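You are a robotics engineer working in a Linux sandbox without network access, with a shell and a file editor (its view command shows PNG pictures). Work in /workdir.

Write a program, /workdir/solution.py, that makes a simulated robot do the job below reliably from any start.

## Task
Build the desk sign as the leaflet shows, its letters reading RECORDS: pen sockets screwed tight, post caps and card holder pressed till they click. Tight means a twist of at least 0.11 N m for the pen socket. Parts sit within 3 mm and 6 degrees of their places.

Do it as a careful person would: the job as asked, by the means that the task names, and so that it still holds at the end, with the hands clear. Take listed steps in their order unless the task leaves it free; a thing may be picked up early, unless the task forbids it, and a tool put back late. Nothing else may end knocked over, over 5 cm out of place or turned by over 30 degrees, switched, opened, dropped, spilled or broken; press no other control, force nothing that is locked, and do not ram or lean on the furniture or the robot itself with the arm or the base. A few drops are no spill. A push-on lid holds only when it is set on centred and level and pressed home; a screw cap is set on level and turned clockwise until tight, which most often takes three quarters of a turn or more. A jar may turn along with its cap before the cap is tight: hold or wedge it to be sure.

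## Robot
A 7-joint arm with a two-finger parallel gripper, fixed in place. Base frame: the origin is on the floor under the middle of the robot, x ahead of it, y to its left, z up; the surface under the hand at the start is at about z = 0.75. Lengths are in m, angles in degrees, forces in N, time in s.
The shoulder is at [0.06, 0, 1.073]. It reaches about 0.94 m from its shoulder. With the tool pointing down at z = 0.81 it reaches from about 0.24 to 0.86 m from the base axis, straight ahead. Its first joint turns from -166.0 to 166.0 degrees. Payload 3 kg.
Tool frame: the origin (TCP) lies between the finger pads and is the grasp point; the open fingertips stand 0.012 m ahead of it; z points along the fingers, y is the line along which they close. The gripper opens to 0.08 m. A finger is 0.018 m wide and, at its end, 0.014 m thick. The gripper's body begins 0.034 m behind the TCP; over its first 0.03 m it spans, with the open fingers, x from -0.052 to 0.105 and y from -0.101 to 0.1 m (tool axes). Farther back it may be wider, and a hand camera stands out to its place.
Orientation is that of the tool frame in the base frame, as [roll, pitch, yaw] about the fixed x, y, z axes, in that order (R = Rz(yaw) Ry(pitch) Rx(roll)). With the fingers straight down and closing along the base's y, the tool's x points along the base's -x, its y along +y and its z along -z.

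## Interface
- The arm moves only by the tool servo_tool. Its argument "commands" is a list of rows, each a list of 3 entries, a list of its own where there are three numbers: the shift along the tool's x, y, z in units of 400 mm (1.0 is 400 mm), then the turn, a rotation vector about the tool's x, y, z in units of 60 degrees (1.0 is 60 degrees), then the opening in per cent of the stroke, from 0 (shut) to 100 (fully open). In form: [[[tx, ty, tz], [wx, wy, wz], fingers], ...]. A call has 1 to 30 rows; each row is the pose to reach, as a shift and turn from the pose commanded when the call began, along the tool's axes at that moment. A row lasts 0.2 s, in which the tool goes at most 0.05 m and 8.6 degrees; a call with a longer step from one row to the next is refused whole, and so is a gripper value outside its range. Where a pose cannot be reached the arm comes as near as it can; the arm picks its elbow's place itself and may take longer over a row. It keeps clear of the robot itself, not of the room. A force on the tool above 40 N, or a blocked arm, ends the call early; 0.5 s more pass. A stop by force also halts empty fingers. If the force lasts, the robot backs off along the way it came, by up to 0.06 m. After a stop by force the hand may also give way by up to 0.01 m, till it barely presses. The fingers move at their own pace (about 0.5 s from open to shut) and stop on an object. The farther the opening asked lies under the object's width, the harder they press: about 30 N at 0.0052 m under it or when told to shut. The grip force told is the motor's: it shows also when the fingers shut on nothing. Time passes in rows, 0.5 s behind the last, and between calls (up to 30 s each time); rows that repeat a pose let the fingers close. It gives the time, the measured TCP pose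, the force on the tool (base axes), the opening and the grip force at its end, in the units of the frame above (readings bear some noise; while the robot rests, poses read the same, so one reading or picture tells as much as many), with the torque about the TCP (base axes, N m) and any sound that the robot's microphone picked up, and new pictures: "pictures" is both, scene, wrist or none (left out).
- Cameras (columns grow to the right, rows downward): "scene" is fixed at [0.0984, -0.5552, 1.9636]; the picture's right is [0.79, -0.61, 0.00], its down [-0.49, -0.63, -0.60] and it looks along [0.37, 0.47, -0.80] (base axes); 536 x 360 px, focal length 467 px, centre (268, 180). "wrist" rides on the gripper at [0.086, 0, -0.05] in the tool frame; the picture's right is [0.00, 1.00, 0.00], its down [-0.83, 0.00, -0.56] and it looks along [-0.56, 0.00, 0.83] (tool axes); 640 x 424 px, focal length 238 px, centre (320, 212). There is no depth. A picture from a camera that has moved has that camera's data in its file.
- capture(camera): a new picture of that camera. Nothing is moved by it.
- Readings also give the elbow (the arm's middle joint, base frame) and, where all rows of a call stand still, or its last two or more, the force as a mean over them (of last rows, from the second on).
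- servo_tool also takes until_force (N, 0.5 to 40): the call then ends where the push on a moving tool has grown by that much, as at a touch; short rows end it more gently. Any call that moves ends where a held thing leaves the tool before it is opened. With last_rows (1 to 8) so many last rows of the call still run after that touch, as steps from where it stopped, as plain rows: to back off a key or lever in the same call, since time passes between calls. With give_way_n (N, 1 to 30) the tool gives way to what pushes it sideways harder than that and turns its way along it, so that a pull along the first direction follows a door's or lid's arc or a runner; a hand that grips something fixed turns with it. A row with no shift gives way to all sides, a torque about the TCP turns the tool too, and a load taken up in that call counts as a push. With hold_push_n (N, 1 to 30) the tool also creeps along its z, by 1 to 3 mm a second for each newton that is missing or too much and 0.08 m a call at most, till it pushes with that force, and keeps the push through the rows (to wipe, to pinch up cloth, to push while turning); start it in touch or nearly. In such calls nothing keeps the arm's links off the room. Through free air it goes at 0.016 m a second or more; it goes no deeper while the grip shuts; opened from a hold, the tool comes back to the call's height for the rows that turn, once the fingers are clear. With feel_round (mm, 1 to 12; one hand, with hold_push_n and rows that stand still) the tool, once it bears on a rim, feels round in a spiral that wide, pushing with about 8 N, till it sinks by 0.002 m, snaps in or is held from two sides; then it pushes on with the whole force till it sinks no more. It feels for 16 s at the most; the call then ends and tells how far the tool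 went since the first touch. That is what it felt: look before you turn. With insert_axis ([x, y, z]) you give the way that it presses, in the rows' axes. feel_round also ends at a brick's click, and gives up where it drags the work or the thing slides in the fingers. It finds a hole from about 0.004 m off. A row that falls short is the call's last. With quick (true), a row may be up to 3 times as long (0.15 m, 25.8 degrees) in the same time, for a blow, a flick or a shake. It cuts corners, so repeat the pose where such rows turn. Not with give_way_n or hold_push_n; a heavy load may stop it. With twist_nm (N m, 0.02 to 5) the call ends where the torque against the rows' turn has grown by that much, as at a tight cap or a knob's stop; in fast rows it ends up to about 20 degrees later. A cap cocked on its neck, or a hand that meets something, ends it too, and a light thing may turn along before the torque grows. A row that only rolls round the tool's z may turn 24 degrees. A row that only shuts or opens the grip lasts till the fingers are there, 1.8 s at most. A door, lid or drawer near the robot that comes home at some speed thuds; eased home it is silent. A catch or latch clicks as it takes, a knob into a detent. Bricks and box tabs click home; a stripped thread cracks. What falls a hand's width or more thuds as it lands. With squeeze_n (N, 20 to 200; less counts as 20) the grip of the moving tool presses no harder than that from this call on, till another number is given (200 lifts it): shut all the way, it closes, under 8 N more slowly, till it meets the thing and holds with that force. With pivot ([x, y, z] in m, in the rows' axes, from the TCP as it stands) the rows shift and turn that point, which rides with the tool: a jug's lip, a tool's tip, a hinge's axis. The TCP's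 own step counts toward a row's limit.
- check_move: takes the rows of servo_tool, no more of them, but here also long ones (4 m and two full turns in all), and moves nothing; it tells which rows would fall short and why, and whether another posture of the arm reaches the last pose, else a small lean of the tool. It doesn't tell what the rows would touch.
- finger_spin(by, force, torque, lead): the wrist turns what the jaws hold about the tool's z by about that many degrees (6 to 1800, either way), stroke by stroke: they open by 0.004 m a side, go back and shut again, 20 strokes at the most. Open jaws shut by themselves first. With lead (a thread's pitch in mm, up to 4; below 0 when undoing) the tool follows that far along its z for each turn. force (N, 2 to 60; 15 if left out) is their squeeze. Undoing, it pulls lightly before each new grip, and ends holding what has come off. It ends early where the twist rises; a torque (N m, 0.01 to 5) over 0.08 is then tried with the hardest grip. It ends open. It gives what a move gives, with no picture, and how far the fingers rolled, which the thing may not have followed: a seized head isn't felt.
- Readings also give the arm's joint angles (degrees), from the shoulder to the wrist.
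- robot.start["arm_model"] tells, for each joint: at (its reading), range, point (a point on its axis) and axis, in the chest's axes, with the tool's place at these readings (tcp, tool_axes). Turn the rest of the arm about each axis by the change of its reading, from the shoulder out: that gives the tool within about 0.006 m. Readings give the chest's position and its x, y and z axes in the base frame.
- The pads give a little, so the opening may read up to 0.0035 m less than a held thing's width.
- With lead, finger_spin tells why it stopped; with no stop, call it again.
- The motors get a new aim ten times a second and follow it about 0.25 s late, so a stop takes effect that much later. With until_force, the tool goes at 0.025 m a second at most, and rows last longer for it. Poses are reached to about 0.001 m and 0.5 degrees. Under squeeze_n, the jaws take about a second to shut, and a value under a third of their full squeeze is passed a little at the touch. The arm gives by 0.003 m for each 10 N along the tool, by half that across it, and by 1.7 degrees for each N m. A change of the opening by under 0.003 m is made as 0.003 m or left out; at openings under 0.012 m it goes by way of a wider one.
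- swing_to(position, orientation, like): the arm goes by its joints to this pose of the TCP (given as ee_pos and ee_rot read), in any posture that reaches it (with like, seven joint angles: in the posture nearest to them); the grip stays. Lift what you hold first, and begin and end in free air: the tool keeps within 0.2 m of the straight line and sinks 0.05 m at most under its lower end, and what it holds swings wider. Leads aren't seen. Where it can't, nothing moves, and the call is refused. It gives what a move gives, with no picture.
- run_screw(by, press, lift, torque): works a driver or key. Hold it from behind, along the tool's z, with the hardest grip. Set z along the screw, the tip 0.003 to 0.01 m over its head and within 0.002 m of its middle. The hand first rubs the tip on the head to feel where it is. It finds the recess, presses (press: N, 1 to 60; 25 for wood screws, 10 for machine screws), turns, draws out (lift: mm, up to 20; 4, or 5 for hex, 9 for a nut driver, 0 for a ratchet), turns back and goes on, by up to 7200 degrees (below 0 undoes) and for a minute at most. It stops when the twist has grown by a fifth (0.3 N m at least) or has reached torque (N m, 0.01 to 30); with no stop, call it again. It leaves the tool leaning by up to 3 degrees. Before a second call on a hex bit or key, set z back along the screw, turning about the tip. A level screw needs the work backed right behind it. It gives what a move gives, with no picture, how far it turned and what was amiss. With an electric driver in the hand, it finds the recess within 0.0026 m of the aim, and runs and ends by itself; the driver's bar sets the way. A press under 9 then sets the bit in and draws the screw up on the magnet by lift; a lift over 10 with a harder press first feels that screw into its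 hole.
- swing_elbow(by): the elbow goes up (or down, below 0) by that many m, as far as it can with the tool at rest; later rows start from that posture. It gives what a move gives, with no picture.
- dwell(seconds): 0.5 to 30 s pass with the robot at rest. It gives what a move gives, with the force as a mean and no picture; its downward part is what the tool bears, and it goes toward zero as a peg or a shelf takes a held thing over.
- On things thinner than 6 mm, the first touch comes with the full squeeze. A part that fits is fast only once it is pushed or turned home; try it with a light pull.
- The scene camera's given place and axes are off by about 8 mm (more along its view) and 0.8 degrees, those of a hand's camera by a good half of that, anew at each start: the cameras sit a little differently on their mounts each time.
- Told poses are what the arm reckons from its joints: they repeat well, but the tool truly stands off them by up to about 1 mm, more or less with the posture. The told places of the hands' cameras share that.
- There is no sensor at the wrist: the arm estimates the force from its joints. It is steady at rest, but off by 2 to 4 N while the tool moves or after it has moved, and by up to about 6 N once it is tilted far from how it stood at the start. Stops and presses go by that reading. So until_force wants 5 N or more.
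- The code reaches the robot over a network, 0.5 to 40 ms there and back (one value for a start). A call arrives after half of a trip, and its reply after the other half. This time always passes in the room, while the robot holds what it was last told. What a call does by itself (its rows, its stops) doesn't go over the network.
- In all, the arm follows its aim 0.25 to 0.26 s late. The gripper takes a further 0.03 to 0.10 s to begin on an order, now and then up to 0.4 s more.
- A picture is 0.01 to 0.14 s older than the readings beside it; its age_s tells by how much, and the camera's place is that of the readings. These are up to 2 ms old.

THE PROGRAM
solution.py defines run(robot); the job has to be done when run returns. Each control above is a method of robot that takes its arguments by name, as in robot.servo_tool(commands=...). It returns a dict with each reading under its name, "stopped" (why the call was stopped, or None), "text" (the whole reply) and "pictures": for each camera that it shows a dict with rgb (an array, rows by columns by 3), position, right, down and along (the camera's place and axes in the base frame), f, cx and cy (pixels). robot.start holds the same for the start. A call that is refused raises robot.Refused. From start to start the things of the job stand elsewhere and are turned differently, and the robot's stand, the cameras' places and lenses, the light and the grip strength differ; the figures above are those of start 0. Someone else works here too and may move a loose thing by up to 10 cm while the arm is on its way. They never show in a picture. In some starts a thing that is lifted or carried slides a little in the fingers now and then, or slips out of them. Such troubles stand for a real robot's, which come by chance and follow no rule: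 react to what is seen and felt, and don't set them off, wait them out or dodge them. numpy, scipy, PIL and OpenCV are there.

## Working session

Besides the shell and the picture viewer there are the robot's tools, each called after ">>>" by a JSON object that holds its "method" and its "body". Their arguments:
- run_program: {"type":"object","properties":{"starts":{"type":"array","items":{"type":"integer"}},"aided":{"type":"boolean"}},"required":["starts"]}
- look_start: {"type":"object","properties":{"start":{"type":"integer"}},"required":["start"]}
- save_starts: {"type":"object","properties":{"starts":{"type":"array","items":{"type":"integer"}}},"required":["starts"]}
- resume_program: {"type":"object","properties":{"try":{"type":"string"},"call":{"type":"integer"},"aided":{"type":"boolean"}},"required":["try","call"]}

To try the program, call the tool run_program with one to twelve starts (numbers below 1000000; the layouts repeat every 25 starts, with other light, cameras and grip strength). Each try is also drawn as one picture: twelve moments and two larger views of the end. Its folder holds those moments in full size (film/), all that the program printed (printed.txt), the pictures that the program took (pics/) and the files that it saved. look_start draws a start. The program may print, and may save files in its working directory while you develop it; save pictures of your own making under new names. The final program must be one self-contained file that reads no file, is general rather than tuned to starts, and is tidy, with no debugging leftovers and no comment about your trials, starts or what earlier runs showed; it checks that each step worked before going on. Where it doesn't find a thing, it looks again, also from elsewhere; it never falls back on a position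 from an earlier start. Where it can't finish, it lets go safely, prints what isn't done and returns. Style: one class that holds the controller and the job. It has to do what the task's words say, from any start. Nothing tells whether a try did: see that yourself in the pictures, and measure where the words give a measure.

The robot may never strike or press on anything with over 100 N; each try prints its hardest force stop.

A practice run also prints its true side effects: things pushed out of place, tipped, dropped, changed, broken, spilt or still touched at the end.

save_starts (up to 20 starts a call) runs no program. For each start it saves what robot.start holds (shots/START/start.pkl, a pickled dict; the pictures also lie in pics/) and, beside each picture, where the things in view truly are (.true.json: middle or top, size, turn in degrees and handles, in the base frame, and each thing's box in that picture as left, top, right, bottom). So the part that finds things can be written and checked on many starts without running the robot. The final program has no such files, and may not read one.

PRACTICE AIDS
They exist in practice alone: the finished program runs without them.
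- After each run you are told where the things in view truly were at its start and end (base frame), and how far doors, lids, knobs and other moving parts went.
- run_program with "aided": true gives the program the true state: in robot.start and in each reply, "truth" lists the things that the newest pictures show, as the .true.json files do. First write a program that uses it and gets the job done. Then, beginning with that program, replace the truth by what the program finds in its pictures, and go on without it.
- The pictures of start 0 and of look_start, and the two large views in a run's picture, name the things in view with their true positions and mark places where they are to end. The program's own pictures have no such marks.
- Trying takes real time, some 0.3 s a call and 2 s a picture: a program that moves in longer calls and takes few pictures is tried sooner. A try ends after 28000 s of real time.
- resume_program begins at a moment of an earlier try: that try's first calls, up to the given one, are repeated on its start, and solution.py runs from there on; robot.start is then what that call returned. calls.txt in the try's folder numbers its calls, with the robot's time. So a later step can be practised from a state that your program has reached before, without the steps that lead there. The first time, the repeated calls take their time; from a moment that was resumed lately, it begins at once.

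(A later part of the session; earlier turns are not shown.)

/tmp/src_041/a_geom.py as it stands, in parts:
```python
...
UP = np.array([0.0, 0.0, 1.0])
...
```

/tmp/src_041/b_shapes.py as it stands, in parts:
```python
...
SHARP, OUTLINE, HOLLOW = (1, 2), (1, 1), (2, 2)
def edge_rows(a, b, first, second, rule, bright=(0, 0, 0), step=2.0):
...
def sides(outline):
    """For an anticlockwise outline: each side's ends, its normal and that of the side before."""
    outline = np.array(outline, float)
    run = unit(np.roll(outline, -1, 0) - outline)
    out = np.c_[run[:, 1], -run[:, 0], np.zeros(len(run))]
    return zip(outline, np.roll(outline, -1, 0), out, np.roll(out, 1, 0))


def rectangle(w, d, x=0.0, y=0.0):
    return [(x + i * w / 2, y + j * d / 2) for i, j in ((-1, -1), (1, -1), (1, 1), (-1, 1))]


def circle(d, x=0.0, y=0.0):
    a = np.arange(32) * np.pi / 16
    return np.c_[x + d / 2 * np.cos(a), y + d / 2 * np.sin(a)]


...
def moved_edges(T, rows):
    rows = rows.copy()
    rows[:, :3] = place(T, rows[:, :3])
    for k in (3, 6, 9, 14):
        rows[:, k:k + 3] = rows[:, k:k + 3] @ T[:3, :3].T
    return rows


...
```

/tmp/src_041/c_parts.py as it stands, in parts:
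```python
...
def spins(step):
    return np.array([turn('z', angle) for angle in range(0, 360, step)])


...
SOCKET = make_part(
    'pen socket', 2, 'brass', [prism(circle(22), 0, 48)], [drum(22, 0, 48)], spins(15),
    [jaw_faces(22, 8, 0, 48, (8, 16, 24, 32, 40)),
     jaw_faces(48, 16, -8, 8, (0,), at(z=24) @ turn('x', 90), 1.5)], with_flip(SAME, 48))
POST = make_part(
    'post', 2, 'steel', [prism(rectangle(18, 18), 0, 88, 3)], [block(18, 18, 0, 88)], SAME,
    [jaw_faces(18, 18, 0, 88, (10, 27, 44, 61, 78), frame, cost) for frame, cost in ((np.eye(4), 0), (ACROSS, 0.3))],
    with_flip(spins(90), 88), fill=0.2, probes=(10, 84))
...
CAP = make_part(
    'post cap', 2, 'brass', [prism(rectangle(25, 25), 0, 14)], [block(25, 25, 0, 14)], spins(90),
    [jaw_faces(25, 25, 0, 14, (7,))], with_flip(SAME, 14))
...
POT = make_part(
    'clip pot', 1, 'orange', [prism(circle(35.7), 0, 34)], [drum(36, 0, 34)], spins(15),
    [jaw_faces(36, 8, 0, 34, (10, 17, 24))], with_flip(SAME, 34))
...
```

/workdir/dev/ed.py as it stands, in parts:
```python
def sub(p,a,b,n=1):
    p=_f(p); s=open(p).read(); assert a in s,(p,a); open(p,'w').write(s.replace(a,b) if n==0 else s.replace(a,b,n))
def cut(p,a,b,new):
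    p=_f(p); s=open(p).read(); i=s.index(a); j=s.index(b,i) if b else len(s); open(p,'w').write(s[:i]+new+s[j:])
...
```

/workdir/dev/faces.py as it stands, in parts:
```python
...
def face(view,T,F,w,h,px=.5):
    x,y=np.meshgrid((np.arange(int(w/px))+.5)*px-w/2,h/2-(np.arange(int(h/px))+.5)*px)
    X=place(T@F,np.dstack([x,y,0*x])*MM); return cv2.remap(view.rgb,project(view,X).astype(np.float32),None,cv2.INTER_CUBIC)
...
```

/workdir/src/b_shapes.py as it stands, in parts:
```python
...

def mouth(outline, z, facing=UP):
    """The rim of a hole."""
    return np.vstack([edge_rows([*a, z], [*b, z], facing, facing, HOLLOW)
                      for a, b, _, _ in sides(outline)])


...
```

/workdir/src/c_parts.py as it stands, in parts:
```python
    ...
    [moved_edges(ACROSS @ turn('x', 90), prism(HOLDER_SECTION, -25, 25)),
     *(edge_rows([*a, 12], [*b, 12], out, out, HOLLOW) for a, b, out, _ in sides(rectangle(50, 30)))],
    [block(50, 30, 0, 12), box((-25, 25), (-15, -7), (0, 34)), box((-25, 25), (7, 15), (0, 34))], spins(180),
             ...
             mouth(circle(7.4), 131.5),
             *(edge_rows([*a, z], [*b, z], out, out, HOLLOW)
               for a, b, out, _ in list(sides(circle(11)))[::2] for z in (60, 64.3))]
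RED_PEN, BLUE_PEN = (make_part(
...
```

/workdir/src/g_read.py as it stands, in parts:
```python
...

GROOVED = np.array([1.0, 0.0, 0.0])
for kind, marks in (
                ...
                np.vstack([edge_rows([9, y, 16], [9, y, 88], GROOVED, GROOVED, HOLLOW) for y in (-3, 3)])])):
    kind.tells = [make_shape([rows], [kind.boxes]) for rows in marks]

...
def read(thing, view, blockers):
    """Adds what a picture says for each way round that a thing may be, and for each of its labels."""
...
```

```bash
cd /workdir && python - <<'E'
exec(open('dev/ed.py').read())
cut('src/g_read.py',"GROOVED = np.array","    kind.tells =","""POST_SEAMS = ([moved_edges(T, seam((9, -9, 16), (9, 9, 16), (1, 0, 0))) for T in spins(90)]
              + [seam((9, 3 * side, 16), (9, 3 * side, 88), (1, 0, 0)) for side in (-1, 1)]
              + [seam((3, 9 * side, 16), (3, 9 * side, 88), (0, side, 0)) for side in (-1, 1)]
              + [seam((3, -9, 88), (3, 9, 88), UP), np.vstack([seam((3, y, 88), (9, y, 88), UP) for y in (-3, 3)])])
for kind, marks in ((SOCKET, [mouth(circle(17), 48), mouth(circle(5), 0, -UP)]), (POST, POST_SEAMS),
                    (CAP, [mouth(rectangle(19, 19), 0, -UP)]), (POT, [mouth(circle(30.2), 34)])):
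""")
sub('b','''def mouth(outline, z, facing=UP):
    """The rim of a hole."""
    return np.vstack([edge_rows([*a, z], [*b, z], facing, facing, HOLLOW)
                      for a, b, _, _ in sides(outline)])
''','''def seam(a, b, facing):
    """A line on a face."""
    return edge_rows(a, b, facing, facing, HOLLOW)


def mouth(outline, z, facing=UP):
    """The rim of a hole."""
    return np.vstack([seam([*a, z], [*b, z], facing) for a, b, _, _ in sides(outline)])
''')
sub('c',"*(edge_rows([*a, 12], [*b, 12], out, out, HOLLOW) for","*(seam([*a, 12], [*b, 12], out) for")
sub('c','''             *(edge_rows([*a, z], [*b, z], out, out, HOLLOW)
               for a, b, out, _ in list(sides(circle(11)))[::2] for z in (60, 64.3))]''','''             *(seam([*a, z], [*b, z], out) for a, b, out, _ in list(sides(circle(11)))[::2] for z in (60, 64.3))]''')
E
sed -n 66,78p src/g_read.py; cat dev/ed.py; sed -n 456,552p runs/043_start154/log.txt | cut -c1-200
```

```text
    ..............................................................
    .:+++++::++:.:+:.:++++:.:++:.:++:++::+++::..:++::+++::..:++:..
    .:##::::.+#+..+..#+..+#:.+#:..+:.+#..+#.:#+..+#..##..::.#:.::.
    .:++..:..++#+.+.:#:..:#+.+#:..+..+#..+#..##..##..##..:.:#+....
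    ..+#++:..+:+#:+.+#:...#+.+#...+..+#..+#::#+..##..##:+:..+##+..
    ..++:::..+.:##+.+#:...#+.+#...+..+#..+#+#+...+#..##:::...:+#+.
    ..++...:.+..:##.:#:..:#+.+#:..+..+#..+#.+#:..##..##...:::..+#.
    .:+#:::+.+:..:#..+#::++..:#+:++..+#..+#:.##:.##..##:::+:+::++.
    .::::::::+:...:...::##:...::+:..:::::+::.:++:::::++::::.:++:..
    ....................:##:......................................
    ......................:.......................................
    """, 2.0)]) for side in spins(180)]

def sub(p,a,b,n=1):
    p=_f(p); s=open(p).read(); assert a in s,(p,a); open(p,'w').write(s.replace(a,b) if n==0 else s.replace(a,b,n))
def cut(p,a,b,new):
    p=_f(p); s=open(p).read(); i=s.index(a); j=s.index(b,i) if b else len(s); open(p,'w').write(s[:i]+new+s[j:])
def _f(p):
    import glob
    return glob.glob(f'/workdir/src/{p}_*.py')[0] if len(p)==1 else '/workdir/'+p
STEP #786 17 letter S
   refit #789 letter 0.88 (-313.0 -71.9 8.0 | -0.0 0.0 -10.7) [0.2 0.7 0.0 | -0.0 0.0 2.3] [5.8 5. ]
  TAKE #789 letter S (-313.0 -71.9 8.0 | -0.0 0.0 -10.7) tool (-313.0 -71.9 45.0 | 180.0 0.0 -10.7) open 22 cost 2.7 home cpu 94
   refit #792 letter 0.71 (-311.9 -73.2 8.0 | -0.0 0.0 -12.3) [1.1 -1.3 0.0 | -0.0 -0.0 -1.5] [7.3 6.5]
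     #794 servo_ until_for=9 z 45.3 F [-1.1, 0.0, 0.0] gap 30.4  
   refit #795 letter 0.78 (-311.2 -73.5 8.0 | -0.0 0.0 -11.6) [0.7 -0.3 0.0 | 0.0 0.0 0.7] [8.6 7.8]
     #798 servo_  z 65.2 F [-1.1, 1.1, -1.1] gap 0.0 row 4: the held thing left the tool 
  FORGET #798 letter (-311.1 -74.0 27.9 | -0.3 0.0 -11.7)
PRINT the letter slipped out
STEP #800 17 letter S
   follow #808 plinth 0.00 [0.0 0.0 0.0 | 0.0 0.0 0.0]
   follow #808 tray 0.54 [-0.1 0.2 -0.0 | -0.0 -0.0 0.2]
   follow #808 tray 0.00 [0.0 0.0 0.0 | 0.0 0.0 0.0]
  FOUND #808 letter 0.72 (-314.0 -73.2 8.0 | -0.0 0.0 -12.6)
  SEEK #808 letter 1 -> 0
  TAKE #808 letter S (-314.0 -73.2 8.0 | -0.0 0.0 -12.6) tool (-314.0 -73.2 45.0 | 180.0 0.0 -12.6) open 22 cost 4.7 home cpu 95
   refit #811 letter 0.74 (-313.4 -73.5 8.0 | -0.0 0.0 -13.0) [0.6 -0.3 0.0 | -0.0 -0.0 -0.4] [7.3 6.7]
     #813 servo_ until_for=9 z 45.3 F [-1.6, 0.7, 0.0] gap 30.4  
   refit #814 letter 0.82 (-312.4 -73.8 8.0 | -0.0 0.0 -12.5) [1.0 -0.3 0.0 | -0.0 -0.0 0.6] [8.6 8. ]
  LAY #818 letter 22 77 (-239.2 -71.6 108.1 | -0.3 -0.2 -10.4)
     #819 servo_  z 144.8 F [-0.9, 1.9, 0.3] gap 21.1  {'heard': 'thud'}
  FORGET #819 letter (-239.2 -71.6 108.1 | -0.3 -0.2 -10.4)
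PRINT DROP letter
STEP #821 17 letter S
   follow #828 plinth 0.72 [-1.0 1.8 -0.0 | 0.0 -0.0 0.4]
   follow #828 tray 0.49 [-0.3 -0.5 -0.0 | -0.0 -0.0 -0.0]
   follow #828 tray 0.00 [0.0 0.0 0.0 | 0.0 0.0 0.0]
  FOUND #828 letter 0.79 (-258.2 -123.7 21.9 | 90.0 0.0 158.2)
  SEEK #828 letter 1 -> 0
   refit #831 letter 1.00 (-241.9 -83.0 21.9 | 90.0 -0.0 -22.0) [-0.1 -0.1 0.0 | -0.0 0.0 -0.2] [ 0.  -0.1]
   refit #835 letter 0.86 (-241.9 -83.7 21.9 | 90.0 -0.0 -22.1) [-0.1 -0.8 0.0 | -0.0 0.0 -0.2] [ 1.5 -0.1]
  TAKE #835 letter S (-241.9 -83.7 21.9 | 90.0 -0.0 -22.1) tool (-247.2 -96.7 29.9 | -180.0 -0.0 -112.1) open 32 cost 14.4 aside cpu 128
   refit #837 letter 0.86 (-242.2 -83.6 21.9 | 90.0 -0.0 -21.9) [-0.3 0.1 0.0 | -0.0 0.0 0.2] [2.9 0.4]
     #839 servo_ until_for=9 z 29.6 F [-0.1, 1.0, 1.0] gap 35.8  
   refit #840 letter 0.65 (-241.9 -83.9 21.9 | 90.0 -0.0 -22.3) [0.2 -0.2 0.0 | -0.0 0.0 -0.4] [4.3 1.5]
     #847 servo_ until_for=9 z 29.8 F [-1.2, 0.4, 0.3] gap 25.3  
   hold #848 0.87 [0.0 -0.0 0.0 | -0.1 1.2 -0.2]
     #849 servo_ until_for=9 z 22.2 F [-1.4, 0.0, -0.3] gap 25.3  
     #850 servo_ until_for=6 z 16.2 F [-0.8, 0.2, 1.5] gap 25.3 row 13: touch 
   refit #853 letter 0.86 (-381.2 -191.1 8.0 | 90.0 0.0 -120.2) [-0.1 -0.8 -0.0 | 0.0 -0.0 -0.0] [7.6 3.9]
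STEP #853 17 letter S
  TAKE #853 letter S (-381.2 -191.1 8.0 | 90.0 0.0 -120.2) tool (-412.3 -173.0 18.4 | 180.0 30.0 149.8) open 32 cost 10.2 aside cpu 129
   refit #856 letter 0.85 (-381.2 -191.2 8.0 | 90.0 0.0 -120.4) [-0.0 -0.0 0.0 | 0.0 0.0 -0.2] [9.3 5.2]
     #858 servo_ until_for=9 z 18.1 F [-0.8, 0.8, 2.0] gap 40.3  
   refit #859 letter 0.74 (-381.6 -190.9 8.0 | 90.0 0.0 -120.4) [-0.4 0.4 -0.0 | -0.0 -0.0 0.0] [11.   6.9]
     #862 servo_  z 74.9 F [-1.0, 1.2, -0.3] gap 0.0 row 11: the held thing left the tool 
  FORGET #862 letter (-401.5 -200.1 44.6 | 51.8 0.1 -158.8)
PRINT the letter slipped out
STEP #864 17 letter S
   follow #870 plinth 0.00 [0.0 0.0 0.0 | 0.0 0.0 0.0]
   follow #870 tray 0.66 [-0.4 1.0 -0.0 | 0.0 0.0 0.1]
   follow #870 tray 0.00 [0.0 0.0 0.0 | 0.0 0.0 0.0]
  FOUND #870 letter 0.83 (-409.6 -183.6 8.0 | 90.0 0.0 -136.2)
  SEEK #870 letter 1 -> 0
   refit #872 letter 1.00 (-409.9 -183.2 8.0 | 90.0 0.0 -135.9) [-0.4 0.2 -0.0 | -0.0 -0.0 0.3] [ 0.  -0.1]
   refit #875 letter 1.00 (-409.4 -184.1 8.0 | 90.0 0.0 -135.8) [0.5 -0.8 -0.0 | -0.0 -0.0 0.0] [ 0.  -0.5]
   refit #878 letter 0.97 (-410.5 -183.0 8.0 | 90.0 0.0 -136.0) [-1.0 1.1 -0.0 | -0.0 -0.0 -0.1] [ 1.8 -0.5]
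  TAKE #878 letter S (-410.5 -183.0 8.0 | 90.0 0.0 -136.0) tool (-435.5 -157.1 18.4 | 180.0 30.0 134.0) open 32 cost 10.2 aside cpu 131
   refit #880 letter 0.88 (-410.8 -182.6 8.0 | 90.0 0.0 -135.9) [-0.4 0.4 -0.0 | -0.0 0.0 0.1] [3.2 0.3]
     #882 servo_ until_for=9 z 18.3 F [-1.0, 1.8, 1.0] gap 39.7  
   refit #883 letter 0.78 (-411.3 -182.5 8.0 | 90.0 0.0 -136.5) [-0.3 0.3 0.0 | 0.0 0.0 -0.6] [4.4 1.5]
     #887 servo_ until_for=9 z 49.6 F [-2.6, -1.5, 0.1] gap 25.3  
   hold #888 0.75 [0.2 -0.1 0.6 | 0.1 0.2 -0.1]
     #889 servo_ until_for=9 z 42.0 F [-3.4, -1.8, -0.3] gap 25.3  
     #890 servo_ until_for=6 z 37.5 F [-3.5, -2.0, 0.7] gap 25.3 row 11: touch 
   refit #893 letter 0.61 (-400.4 -179.6 -0.0 | -0.0 0.0 149.4) [-0.1 -0.0 -0.0 | -0.0 -0.0 -0.4] [7.3 4.4]
STEP #893 17 letter S
  TAKE #893 letter S (-400.4 -179.6 -0.0 | -0.0 0.0 149.4) tool (-403.1 -178.0 41.6 | -180.0 -15.0 -30.6) open 22 cost 2.0 home cpu 131
   refit #896 letter 0.99 (-400.2 -180.5 -0.0 | -0.0 0.0 149.8) [0.3 -1.0 0.0 | -0.0 0.0 0.4] [8.5 5.7]
     #898 servo_ until_for=9 z 41.3 F [-1.7, 0.7, 0.2] gap 29.4  
   refit #899 letter 0.91 (-399.7 -180.7 0.0 | 0.0 -0.0 150.1) [0.4 -0.2 0.0 | 0.0 0.0 0.4] [10.1  7.2]
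  OVER #902
     #903 servo_  z 149.1 F [-0.7, -1.1, 0.0] gap 0.0 row 6: the held thing left the tool {'heard': 'thud'}
  FORGET #903 letter (-332.3 -166.0 107.6 | 0.3 0.3 130.8)
PRINT the letter slipped out
STEP #905 17 letter S
   follow #912 plinth 0.66 [-1.0 -1.4 -0.0 | 0.0 -0.0 -0.4]
   follow #912 tray 0.74 [0.7 -0.7 -0.0 | -0.0 -0.0 -0.0]
   follow #912 tray 0.00 [0.0 0.0 0.0 | 0.0 0.0 0.0]
  FOUND #912 letter 0.89 (-451.5 -150.3 8.0 | 90.0 -0.0 -123.3)
  SEEK #912 letter 1 -> 0
  TAKE #912 letter S (-488.3 -126.2 8.0 | -90.0 -0.0 -123.3) tool (-469.9 -138.2 16.0 | -180.0 0.0 146.7) open 32 cost 14.1 aside cpu 157
   refit #916 letter 0.89 (-489.5 -125.3 8.0 | -90.0 -0.0 -123.2) [-1.2 0.9 -0.0 | 0.0 0.0 0.1] [5.5 0.5]
     #918 servo_ until_for=9 z 16.1 F [-1.4, -0.3, 0.9] gap 39.7  
   refit #919 letter 0.85 (-489.4 -125.3 8.0 | -90.0 0.0 -123.2) [0.1 0.1 -0.0 | 0.0 0.0 0.1] [6.8 0.5]
     #924 servo_ until_for=9 z 30.0 F [-1.3, 0.3, 1.3] gap 25.3  
   hold #925 0.87 [0.1 0.1 0.4 | 0.0 1.1 -0.2]
     #926 servo_ until_for=9 z 22.2 F [-2.1, -0.7, 1.2] gap 25.3  
     #927 servo_ until_for=6 z 16.2 F [-1.0, -2.2, 1.7] gap 25.3 row 13: touch 
   refit #930 letter 0.95 (-381.4 -191.1 8.0 | -90.0 -0.0 60.0) [0.4 -0.1 -0.0 | -0.0 -0.0 0.2] [8.4 0.5]
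   follow #940 plinth 0.63 [1.6 -0.8 -0.0 | 0.0 0.0 -0.1]
   reads R 6 3.90 -0.71
   reads E 6 3.43 -0.38
   reads C 6 4.48 0.28
   reads O 6 5.17 0.89
   reads R 6 5.30 -0.94
   reads D 6 4.39 1.28
```

```bash
cd /workdir && grep -n "def build" -A16 solution.py | head -20; awk '/STEP.*name plate/{f=1} f' runs/043_start164/log.txt | grep -v "follow\|^     #.*gap [0-9.]*  $" | cut -c1-190 | head -120
```

```text
2481:    def build(self, seats):
2482-        """Works through these seats till each part is seen to be home; tells False if a seat has had its tries."""
2483-        tries = dict.fromkeys(seats, 15)
2484-        for _ in range(3):
2485-            while self.open_seats(seats):
2486-                seat = self.open_seats(seats)[0]
2487-                if tries[seat] <= 0:
2488-                    return False
2489-                self.attempt(self.work_on, seat)
2490-                tries[seat] -= 1 if self.loose(seat.kind) else 3
2491-            self.attempt(self.look_over)
2492-            if not self.open_seats(seats):
2493-                break
2494-        return True
2495-
2496-    def push_back(self, tray):
2497-        """Slides a tray back to where it stood."""
--
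2655:def build(s, seats):
2656-    tries = dict.fromkeys(seats, 15)
STEP #228 4 name plate  
  TAKE #228 name plate   (-325.1 116.9 8.0 | 0.0 -0.0 0.1) tool (-304.1 116.9 42.0 | -180.0 -0.0 0.1) open 11 cost 0.3 home cpu 42
   refit #232 name plate 0.90 (-324.6 116.6 8.0 | 0.0 -0.0 -0.1) [0.5 -0.2 0.0 | -0.0 -0.0 -0.2] [ 0.5 -0.5]
   refit #235 name plate 0.71 (-324.8 116.6 8.0 | 0.0 -0.0 0.1) [-0.3 -0.0 -0.0 | -0.0 0.0 0.2] [ 0.5 -0.5]
  LAY #238 name plate 44 66 (-134.1 80.5 135.3 | 0.1 -0.0 0.1)
     #239 servo_  z 169.2 F [-0.4, 2.1, 0.9] gap 9.9  {'heard': 'thud'}
  FORGET #239 name plate (-134.1 80.5 135.3 | 0.1 -0.0 0.1)
PRINT DROP name plate
STEP #241 4 name plate  
  FOUND #250 name plate 0.97 (-136.5 87.8 12.2 | 89.9 -4.3 177.3)
  SEEK #250 name plate 1 -> 0
  STANDUP #250 (-140.7 87.9 12.2 | 89.9 -4.3 177.3) [ 2.1 -1.2]
  TAKE #250 post cap None (-199.3 -16.5 14.0 | 0.0 0.0 119.7) tool (-199.3 -16.5 33.0 | 180.0 -0.0 -60.3) open 31 cost 5.3 aside cpu 46
   refit #253 post cap 0.72 (-200.2 -15.8 14.0 | 0.0 0.0 117.9) [-0.9 0.7 0.0 | 0.0 0.0 -1.7] [ 0.  -1.6]
   refit #256 post cap 0.68 (-201.4 -16.3 14.0 | 0.0 0.0 118.6) [-1.2 -0.6 -0.0 | 0.0 0.0 0.7] [ 0.  -2.2]
   hold #263 0.81 [1.1 -0.4 -1.2 | 0.3 -1.5 0.1]
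     #265 servo_ until_for=6 z 19.5 F [0.2, -0.5, 0.8] gap 25.3 row 11: touch 
   refit #268 post cap 0.77 (-400.4 -219.4 0.0 | -0.0 -0.0 120.1) [-0.5 0.9 0.0 | 0.0 0.0 0.3] [ 0.  -3.4]
STEP #268 4 name plate  
  STANDUP #268 (-140.7 87.9 2.5 | 90.0 0.0 177.3) [ 2.1 -1.2]
  TAKE #268 letter None (-225.4 -168.1 -0.0 | 0.0 0.0 -170.5) tool (-225.4 -168.1 37.0 | 180.0 -15.0 9.5) open 22 cost 3.4 aside cpu 50
   refit #271 letter 0.96 (-225.3 -168.4 -0.0 | 0.0 0.0 -168.5) [0.0 -0.3 -0.0 | -0.0 0.0 2.0] [7.1 3. ]
   refit #274 letter 0.90 (-224.8 -167.7 -0.0 | 0.0 -0.0 -168.3) [0.5 0.6 0.0 | -0.0 0.0 0.2] [8.4 4. ]
   hold #280 0.97 [-0.1 -0.1 -0.4 | -0.2 -0.9 -0.2]
     #282 servo_ until_for=6 z 37.3 F [0.6, 1.5, 1.1] gap 16.0 row 12: touch 
   refit #285 letter 1.00 (119.9 -139.1 0.0 | -0.0 -0.0 150.1) [-0.3 0.1 -0.0 | 0.0 0.0 0.3] [11.3  5.7]
STEP #285 4 name plate  
  STANDUP #285 (-140.7 87.9 2.5 | 90.0 0.0 177.3) [ 2.1 -1.2]
  TAKE #285 post cap None (-400.4 -219.4 0.0 | -0.0 -0.0 120.1) tool (-400.4 -219.4 19.0 | 180.0 -0.0 120.1) open 31 cost 5.4 aside cpu 53
   refit #289 post cap 0.75 (-400.7 -219.1 0.0 | -0.0 -0.0 119.8) [-0.3 0.4 0.0 | -0.0 -0.0 -0.2] [ 0.  -3.9]
   refit #292 post cap 0.71 (-400.8 -219.1 0.0 | -0.0 0.0 120.1) [-0.1 -0.0 -0.0 | -0.0 -0.0 0.3] [ 0.  -4.2]
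   hold #296 0.86 [0.8 -0.3 -0.9 | 0.1 -1.5 0.1]
     #298 servo_ until_for=6 z 19.3 F [-1.4, 0.4, 0.5] gap 25.3 row 11: touch 
   refit #301 post cap 0.87 (-400.0 -220.5 -0.0 | -0.0 0.0 120.6) [0.5 -0.5 -0.0 | -0.0 -0.0 0.9] [ 0.  -4.7]
STEP #301 4 name plate  
  STANDUP #301 (-140.7 87.9 2.5 | 90.0 0.0 177.3) [ 2.1 -1.2]
  TAKE #301 post cap None (-400.0 -220.5 -0.0 | -0.0 0.0 120.6) tool (-400.0 -220.5 19.0 | 180.0 0.0 120.6) open 31 cost 5.4 aside cpu 56
   refit #303 post cap 0.79 (-399.6 -220.6 -0.0 | -0.0 0.0 120.8) [0.4 -0.1 0.0 | -0.0 -0.0 0.2] [ 0.  -4.9]
   refit #306 post cap 0.70 (-399.7 -220.5 -0.0 | -0.0 0.0 120.5) [-0.1 0.0 -0.0 | -0.0 -0.0 -0.3] [ 0.  -5.2]
   hold #310 0.83 [-0.0 -0.3 -0.5 | 0.1 -1.7 0.0]
     #312 servo_ until_for=6 z 19.5 F [1.0, 0.4, -0.5] gap 25.3 row 11: touch 
   refit #315 post cap 0.85 (-400.1 -220.1 -0.0 | -0.0 -0.0 120.2) [0.5 -0.3 -0.0 | -0.0 -0.0 0.4] [ 0.  -5.9]
STEP #315 4 name plate  
  STANDUP #315 (-140.7 87.9 2.5 | 90.0 0.0 177.3) [ 2.1 -1.2]
  TAKE #315 post cap None (-400.1 -220.1 -0.0 | -0.0 -0.0 120.2) tool (-400.1 -220.1 19.0 | 180.0 -0.0 120.2) open 31 cost 5.4 aside cpu 60
   refit #317 post cap 0.80 (-400.1 -220.0 -0.0 | -0.0 0.0 120.6) [-0.0 0.1 0.0 | -0.0 -0.0 0.4] [ 0.  -6.4]
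   refit #320 post cap 0.73 (-400.6 -219.8 -0.0 | -0.0 0.0 120.4) [-0.5 0.1 -0.0 | -0.0 -0.0 -0.2] [ 0.  -6.7]
   hold #325 0.87 [-0.0 -0.2 -0.4 | 0.0 -1.6 0.1]
     #327 servo_ until_for=6 z 19.7 F [-1.5, 0.1, 0.3] gap 25.3 row 12: touch 
   refit #330 post cap 0.85 (-399.5 -219.4 0.0 | -0.0 0.0 119.6) [0.7 -0.2 0.0 | -0.0 -0.0 -0.2] [ 0.  -7.4]
STEP #330 4 name plate  
  STANDUP #330 (-140.7 87.9 2.5 | 90.0 0.0 177.3) [ 2.1 -1.2]
  TAKE #330 post cap None (-399.5 -219.4 0.0 | -0.0 0.0 119.6) tool (-399.5 -219.4 19.0 | 180.0 0.0 119.6) open 31 cost 5.4 aside cpu 63
   refit #332 post cap 0.82 (-399.6 -219.6 0.0 | -0.0 0.0 119.7) [-0.1 -0.2 -0.0 | -0.0 -0.0 0.1] [ 0.  -7.9]
   refit #335 post cap 0.72 (-399.6 -219.4 0.0 | -0.0 0.0 119.7) [-0.0 0.2 0.0 | -0.0 -0.0 0.0] [ 0.  -8.3]
   hold #339 0.82 [-0.0 -0.2 -0.5 | -0.1 -1.7 0.1]
     #341 servo_ until_for=6 z 19.5 F [-0.6, 0.7, -0.8] gap 25.3 row 13: touch 
   refit #344 post cap 0.80 (-400.2 -219.3 0.0 | -0.0 0.0 120.3) [0.1 0.6 0.0 | -0.0 -0.0 0.6] [ 0. -9.]
STEP #344 4 name plate  
  STANDUP #344 (-140.7 87.9 2.5 | 90.0 0.0 177.3) [ 2.1 -1.2]
  TAKE #344 post cap None (-400.2 -219.3 0.0 | -0.0 0.0 120.3) tool (-400.2 -219.3 19.0 | 180.0 0.0 120.3) open 31 cost 5.4 aside cpu 67
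   refit #346 post cap 0.82 (-400.2 -219.4 0.0 | -0.0 0.0 120.4) [0.0 -0.1 -0.0 | -0.0 -0.0 0.1] [ 0.  -9.2]
   refit #349 post cap 0.73 (-400.2 -219.2 0.0 | -0.0 0.0 120.4) [-0.0 0.2 0.0 | -0.0 -0.0 -0.1] [ 0.  -9.5]
   hold #353 0.84 [-0.1 -0.1 -0.4 | 0.0 -1.5 0.1]
     #355 servo_ until_for=6 z 20.0 F [-0.4, 0.6, 0.0] gap 25.3 row 13: touch 
   refit #358 post cap 0.81 (-399.6 -220.8 -0.0 | -0.0 0.0 119.9) [0.6 -0.4 0.0 | -0.0 -0.0 0.2] [  0.  -10.1]
STEP #358 4 name plate  
  STANDUP #358 (-140.7 87.9 2.5 | 90.0 0.0 177.3) [ 2.1 -1.2]
  TAKE #358 post cap None (-399.6 -220.8 -0.0 | -0.0 0.0 119.9) tool (-399.6 -220.8 19.0 | 180.0 0.0 119.9) open 31 cost 5.4 aside cpu 70
   refit #360 post cap 0.80 (-399.5 -220.6 -0.0 | -0.0 0.0 119.9) [0.1 0.2 0.0 | -0.0 -0.0 -0.0] [  0.  -10.5]
   refit #363 post cap 0.71 (-399.9 -220.9 -0.0 | -0.0 0.0 119.8) [-0.5 -0.3 -0.0 | -0.0 -0.0 -0.1] [  0.  -10.8]
   hold #368 0.85 [0.7 -0.2 -0.8 | 0.2 -1.6 0.1]
     #370 servo_ until_for=6 z 19.3 F [0.3, -1.4, 0.9] gap 25.3 row 11: touch 
   refit #373 post cap 0.80 (-399.4 -220.0 0.0 | -0.0 0.0 120.0) [0.4 -0.6 -0.0 | -0.0 -0.0 0.2] [  0.  -11.3]
STEP #373 4 name plate  
  STANDUP #373 (-140.7 87.9 2.5 | 90.0 0.0 177.3) [ 2.1 -1.2]
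  TAKE #373 post cap None (-399.4 -220.0 0.0 | -0.0 0.0 120.0) tool (-399.4 -220.0 19.0 | 180.0 0.0 120.0) open 31 cost 5.4 aside cpu 74
   refit #375 post cap 0.84 (-399.5 -219.8 0.0 | -0.0 0.0 120.2) [-0.2 0.3 0.0 | -0.0 -0.0 0.2] [  0.  -11.8]
   refit #378 post cap 0.75 (-399.3 -219.2 0.0 | -0.0 0.0 120.1) [0.2 0.6 0.0 | -0.0 -0.0 -0.1] [  0.  -12.2]
   hold #383 0.85 [-0.2 -0.2 -0.8 | -0.0 -1.6 0.0]
     #385 servo_ until_for=6 z 19.6 F [0.1, 1.1, 1.3] gap 25.3 row 12: touch 
   refit #388 post cap 0.77 (-399.8 -220.2 -0.0 | -0.0 -0.0 120.0) [0.4 -0.3 -0.0 | -0.0 -0.0 0.3] [  0.  -13.1]
STEP #388 4 name plate  
  STANDUP #388 (-140.7 87.9 2.5 | 90.0 0.0 177.3) [ 2.1 -1.2]
  TAKE #388 post cap None (-399.8 -220.2 -0.0 | -0.0 -0.0 120.0) tool (-399.8 -220.2 19.0 | 180.0 -0.0 120.0) open 31 cost 5.4 aside cpu 77
   refit #390 post cap 0.81 (-399.7 -220.2 -0.0 | -0.0 0.0 120.2) [0.1 -0.0 0.0 | -0.0 -0.0 0.1] [  0.  -13.5]
   refit #393 post cap 0.67 (-400.1 -220.3 -0.0 | -0.0 0.0 120.1) [-0.4 -0.1 -0.0 | -0.0 -0.0 -0.0] [  0.  -13.8]
   hold #397 0.76 [0.0 -0.3 -0.4 | 0.1 -1.7 -0.0]
     #399 servo_ until_for=6 z 19.0 F [-0.2, 0.1, 1.5] gap 25.3 row 12: touch 
   refit #402 post cap 0.79 (-399.7 -219.7 0.0 | -0.0 -0.0 120.0) [0.0 0.3 0.0 | -0.0 -0.0 0.3] [  0.  -14.5]
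STEP #402 4 name plate  
  STANDUP #402 (-140.7 87.9 2.5 | 90.0 0.0 177.3) [ 2.1 -1.2]
  TAKE #402 post cap None (-399.7 -219.7 0.0 | -0.0 -0.0 120.0) tool (-399.7 -219.7 19.0 | 180.0 -0.0 120.0) open 31 cost 5.4 aside cpu 80
   refit #404 post cap 0.79 (-399.6 -219.9 0.0 | -0.0 0.0 120.3) [0.1 -0.2 -0.0 | -0.0 -0.0 0.2] [  0.  -15.2]
   refit #407 post cap 0.73 (-399.6 -219.8 0.0 | -0.0 0.0 120.4) [0.0 0.2 0.0 | -0.0 -0.0 0.1] [  0.  -15.6]
   hold #411 0.80 [0.0 -0.2 -0.3 | -0.1 -1.7 0.1]
     #413 servo_ until_for=6 z 19.8 F [0.3, -0.2, 1.2] gap 25.3 row 12: touch 
   refit #416 post cap 0.82 (-399.8 -220.0 0.0 | -0.0 0.0 119.7) [0.3 -0.0 0.0 | -0.0 -0.0 -0.0] [  0.  -16.3]
STEP #416 4 name plate  
  STANDUP #416 (-140.7 87.9 2.5 | 90.0 0.0 177.3) [ 2.1 -1.2]
  TAKE #416 post cap None (-399.8 -220.0 0.0 | -0.0 0.0 119.7) tool (-399.8 -220.0 19.0 | 180.0 0.0 119.7) open 31 cost 5.4 aside cpu 84
   refit #418 post cap 0.81 (-400.0 -219.9 0.0 | -0.0 0.0 119.9) [-0.2 0.1 -0.0 | -0.0 -0.0 0.2] [  0.  -16.6]
   refit #421 post cap 0.73 (-399.9 -219.6 0.0 | -0.0 0.0 119.7) [0.1 0.3 0.0 | -0.0 -0.0 -0.2] [  0. -17.]
   hold #425 0.81 [-0.1 -0.2 -0.5 | 0.1 -1.7 -0.0]
     #427 servo_ until_for=6 z 19.2 F [-1.4, -0.4, 1.4] gap 25.3 row 11: touch 
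   refit #430 post cap 0.82 (-399.9 -219.7 0.0 | -0.0 0.0 120.0) [0.0 -0.1 -0.0 | -0.0 -0.0 0.2] [  0.  -17.6]
STEP #433 5 post cap  
   refit #436 post cap 0.96 (-431.3 10.1 14.0 | 0.0 0.0 148.1) [-0.1 1.2 0.0 | -0.0 -0.0 1.1] [ 0. -1.]
  TAKE #436 post cap   (-431.3 10.1 14.0 | 0.0 0.0 148.1) tool (-431.3 10.1 29.0 | 180.0 -0.0 -31.9) open 31 cost 1.0 home cpu 85
   refit #440 post cap 0.65 (-431.6 10.2 14.0 | 0.0 0.0 147.8) [-0.4 0.1 -0.0 | 0.0 0.0 -0.3] [ 0.  -1.6]
   refit #443 post cap 0.66 (-431.9 10.3 14.0 | 0.0 0.0 148.2) [-0.3 0.1 -0.0 | -0.0 0.0 0.4] [ 0.  -1.9]
  OVER #446
   hold #450 0.78 [1.0 -0.4 -0.9 | 0.2 -1.2 0.1]
   refit #450 post 0.68 (-85.6 58.0 8.0 | -0.0 0.0 -1.0) [-0.0 0.4 0.0 | -0.0 -0.0 -0.7] [ 8.8 -0. ]
   seat [-0.0 0.4 0.0 | 0.0 0.0 0.0]
     #453 servo_ until_for=7 z 104.8 F [-1.0, 0.2, 0.3] gap 25.1 row 11: touch 
   inserted #453 [-0.1 0.4 2.5 | -0.2 0.1 0.1]
     #454 servo_ hold_push=30 z 103.0 F [-6.6, -0.6, 29.9] gap 25.1  {'heard': 'snap'}
STEP #457 6 post cap  
  TAKE #457 post cap   (-399.9 -219.7 0.0 | -0.0 0.0 120.0) tool (-399.9 -219.7 15.0 | 180.0 0.0 120.0) open 31 cost 1.1 home cpu 85
```

```bash
cd /workdir && cat dev/hook.py; cat dev/x25.py; grep -n "BETWEEN_TRAYS" src/*.py
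```

```text
import pickle, time, traceback, functools
LOG, EXTRA, STATE, EXPERIMENT, OFFSET = [], {'trace': [], 'states': {}}, None, None, 0
import io, base64
SHARED = {n: v for n, v in globals().items() if isinstance(v, Record) and n.isupper()}
SHARED.update({'SEAT%d' % k: v for k, v in enumerate(globals().get('SEATS', []))})
class Pick(pickle.Pickler):
    def persistent_id(s, o):
        if isinstance(o, Record): return next((n for n, v in SHARED.items() if v is o), None)
    def reducer_override(s, o):
        return NotImplemented
class Unpick(pickle.Unpickler):
    def persistent_load(s, n): return SHARED[n]
    def find_class(s, m, n): return Record if n == 'Record' else super().find_class(m, n)
import sys, types
sys.modules.setdefault('rec', types.ModuleType('rec')).Record = Record; Record.__module__ = 'rec'
def freeze(B):
    f = io.BytesIO(); Pick(f).dump({k: v for k, v in vars(B).items() if k not in ('robot', 'reply')}); return f.getvalue()
import builtins
def log(*a): LOG.append(' '.join(map(str, a)))
def print(*a): log('PRINT', *a)
class Spy:
    def __init__(s, robot):
        s.robot, s.start, s.Refused, s.calls, s.pics = robot, robot.start, robot.Refused, [('skip', {}, {'pictures': {}})] * OFFSET, 0
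    def __getattr__(s, name):
        def call(**k):
            r = getattr(s.robot, name)(**k)
            slim = {a: b for a, b in r.items() if a != 'pictures'}
            slim['pictures'] = {c: {a: b for a, b in p.items() if a != 'rgb'} for c, p in (r.get('pictures') or {}).items()}
            s.calls.append((name, k, slim))
            o = ' '.join('%s=%s' % (a[:9], b) for a, b in k.items() if a not in ('commands', 'camera', 'insert_axis', 'squeeze_n'))
            extra = {a: b for a, b in r.items() if a not in ('time_s', 'ee_pos', 'ee_rot', 'ft_force', 'torque', 'finger_gap', 'finger_force', 'joint angles', 'elbow', 'chest position', 'chest axes', 'text', 'pictures', 'stopped', 'truth') and not a.startswith(('joints allow', 'stopped in', 'mean force', 'stops so'))}
            if name not in ('capture', 'swing_elbow') and (o or extra or r.get('stopped')):
                log('     #%d' % len(s.calls), name[:6], o, 'z %.1f' % (r['ee_pos'][2] * 1000 - 750), 'F', r['ft_force'], 'gap %.1f' % (r['finger_gap'] * 1000), (r.get('stopped') or '').replace('stopped in ', '').replace('the force on the tool changed by as much as was asked', 'touch').split(';')[0], extra or '')
            return r
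        return call
def brief(T, P):
    U = inverse(P) @ T; e = Rotation.from_matrix(U[:3, :3]).as_euler('xyz', degrees=True)
    return '(%.1f %.1f %.1f | %.1f %.1f %.1f)' % (*U[:3, 3] / MM, *e)
def delta(A, B, c=np.zeros(3), axes=np.eye(3)):
    return '[%.1f %.1f %.1f | %.1f %.1f %.1f]' % (*(place(B, c) - place(A, c)) @ axes / MM, *turn_between(A, B) @ axes)
class Dev(SignBuilder):
    def keep(s): EXTRA['states'][len(s.robot.calls)] = freeze(s)
    def work_on(s, seat):
        s.keep(); log('STEP', s.n(), SEATS.index(seat), seat.kind.name, seat.label); return super().work_on(seat)
    def misfit(s, thing, seat):
        m = super().misfit(thing, seat)
        if m < 3: log('   misfit %.2f' % m)
        return m
    def see_lean(s, pen, seat):
        super().see_lean(pen, seat); s.tr(pen.kind.name, pen.T); log('   LEAN', s.n(), pen.kind.name, np.round(pen.T[:3, 2] @ s.site[:3, :2] * 57.3, 1))
    def forget(s, thing): log('  FORGET', s.n(), thing.kind.name, brief(thing.T, s.site)); super().forget(thing)
    def adopt(s, *a):
        k = len(s.things); super().adopt(*a)
        if EXTRA.get('surveyed') or STATE:
            for t in s.things[k:]: log('  FOUND', s.n(), t.kind.name, '%.2f' % t.score, brief(t.T, s.site))
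    def bring_over(s, *a): s.keep(); log('  OVER', s.n()); r = s.goal = super().bring_over(*a); s.keep(); return r
    def n(s): return '#%d' % len(s.robot.calls)
    def tr(s, name, T): EXTRA['trace'].append((len(s.robot.calls), name, T)); EXTRA.update(mount=s.mount, gains=s.gains, plinth=s.site)
    def survey(s):
        super().survey(); EXTRA['surveyed'] = 1; log('SURVEY', s.n(), 'plinth', np.round(s.site[:3, 3], 4), round(heading(s.site[:3, 0]), 2), ' '.join(f'{t.kind.name[-6:]}:{t.score:.2f}' for t in s.things), 'missing', [k.name for k in PARTS if s.missing(k)])
    def refit(s, thing, view, *a):
        T = thing.T
        try: return super().refit(thing, view, *a)
        finally: s.tr(thing.kind.name, thing.T); log('   refit', s.n(), thing.kind.name, '%.2f' % thing.score, brief(thing.T, s.site), delta(T, thing.T, thing.kind.centre, s.site[:3, :3]), np.round(np.sort(np.max(thing.evidence, 1))[::-1][:2], 1) if len(thing.evidence) > 1 else '')
    def check_hold(s, view):
        T = s.held.T; super().check_hold(view); s.tr(s.held.kind.name, s.held.T); log('   hold', s.n(), '%.2f' % s.held.score, delta(T, s.held.T, s.held.kind.centre, s.tool[:3, :3]))
    def seat_seen(s, seat, view):
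        T = super().seat_seen(seat, view); log('   seat', delta(s.plinth.T @ seat.T, T, axes=s.site[:3, :3])); return T
    def take(s, thing, grip, label=None, **k):
        log('  TAKE', s.n(), thing.kind.name, label, brief(thing.T, s.site), 'tool', brief(thing.T @ grip.T, s.site), 'open %.0f cost %.1f' % (grip.opening / MM, grip.cost), 'rough' if grip.rough else 'aside' if getattr(grip, 'then', 1) else 'home', 'cpu %.0f' % time.process_time())
        super().take(thing, grip, label, **k)
    def slide(s, m):
        log('  SLIDE', s.n(), 'tray' if m.things[0] in s.trays else m.things[0].kind.name, brief(m.things[0].T, s.site), 'by', np.round(m.by @ s.site[:3, :3] / MM), 'tool', brief(m.tool, s.site), 'cost %.1f' % m.cost); super().slide(m)
    def insert(s, seat, *a):
        r = super().insert(seat, *a); log('   inserted', s.n(), delta(s.goal, s.held.T, axes=s.site[:3, :3])); return r
    def follow_up(s, top, views, *a):
        T = top.T; m = super().follow_up(top, views, *a); s.tr('plinth', s.plinth.T); log('   follow', s.n(), 'plinth' if top is s.plinth else 'tray', '%.2f' % m, delta(T, top.T, axes=s.site[:3, :3])); return m
    def stand_up(s, plate, seat): log('  STANDUP', s.n(), brief(plate.T, s.plinth.T), plate.evidence.ravel().round(1)); super().stand_up(plate, seat)
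    def seek(s, kind):
        m = s.missing(kind); super().seek(kind)
        if m: log('  SEEK', s.n(), kind.name, m, '->', s.missing(kind))
_reads_as = reads_as
def reads_as(label, T, views, blockers):
    frame, patches = LETTER.prints[0]
    e = sum((print_evidence(view, T @ frame, patches, blockers) for view in views), np.zeros(len(patches))); j = LETTER.labels.index(label)
    log('   reads', label, len(views), '%.2f %.2f' % (e[j], np.delete(e, j).max())); return _reads_as(label, T, views, blockers)
def run(robot):
    spy = Spy(robot)
    try:
        if STATE:
            B = Dev.__new__(Dev); vars(B).update(Unpick(io.BytesIO(base64.b64decode(STATE))).load()); B.robot = spy
            vars(B).pop('haze', 0); vars(B).setdefault('drawn', {})
            B.reply = robot.start
            (EXPERIMENT or (lambda B: B.build(SEATS)))(B)
        else: (EXPERIMENT or Dev.run)(Dev(spy))
    except BaseException as e:
        log(traceback.format_exc()[-1500:]); log('CRASH', repr(e))
    finally:
        log('calls', len(spy.calls), 'cpu %.0f' % time.process_time())
        builtins.print('; '.join([l[:100].replace('PRINT ', '') for l, m in zip(LOG, [0] + LOG) if l.startswith(('PRINT', 'Traceb', 'calls', 'CRASH'))][-6:]))
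        open('log.txt', 'w').write('\n'.join(LOG) + '\n')
        if type(robot).__name__ != 'Replay': pickle.dump((robot.start, spy.calls, EXTRA), open('calls.pkl', 'wb'))
LAID, RNG = set(), []
def seat_held(s, seat):
    thing = s.held
    if not RNG: RNG.append(np.random.default_rng(int(abs(s.mount[0, 3]) * 1e9)))
    rng = RNG[0]
    first = seat not in LAID; LAID.add(seat)
    if not first or rng.uniform() > {'letter': 0.2, 'name plate': 0.5}.get(thing.kind.name, 0.35): return SignBuilder.seat_held(s, seat)
    tools = s.plinth.T @ seat.T @ thing.kind.twins @ inverse(thing.in_hand)
    tool = min(tools, key=lambda T: norm(turn_between(s.tool, T)))
    path = s.route(shifted(tool, (seat.depth + 14 * MM + SAG) * UP))
    if not path: return SignBuilder.seat_held(s, seat)
    path = np.vstack([waypoints(a, b, stride=8 * MM, swing=2) for a, b in zip([s.tool, *path], path)])
    k = int(len(path) * rng.uniform(0, 0.9) ** 1.5)
    s.follow_path(list(path[:k + 1][::-3][::-1]))
    log('  LAY', s.n(), thing.kind.name, k, len(path), brief(thing.T, s.site))
    s.held = None
    s.set_fingers(s.gap + 5 * MM)
    s.forget(thing)
    raise Trouble('DROP ' + thing.kind.name)
Dev.seat_held = seat_held
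def build(s, seats):
    tries = dict.fromkeys(seats, 15)
    for _ in range(2):
        for seat in seats:
            while seat not in s.seated and seat not in GIVEN_UP and all(h in s.seated for h in seat.hosts):
                s.attempt(s.work_on, seat)
                tries[seat] -= 1 if s.loose(seat.kind) else 3
                if tries[seat] <= 0 and seat not in s.seated: GIVEN_UP.add(seat); s.attempt(s.leave)
        s.attempt(s.look_over)
        if not set(s.open_seats(seats)) - GIVEN_UP: break
    return True
GIVEN_UP = set()
Dev.build = build
src/h_motion.py:9:BETWEEN_TRAYS = 130 * MM    # how far aside a part may be put without blocking a tray
src/j_job.py:299:        self.handle(*((in_the_way[0], None, BETWEEN_TRAYS) if in_the_way else (plate, seat)))
src/j_job.py:572:            self.handle(move.in_the_way[0], None, BETWEEN_TRAYS)
```

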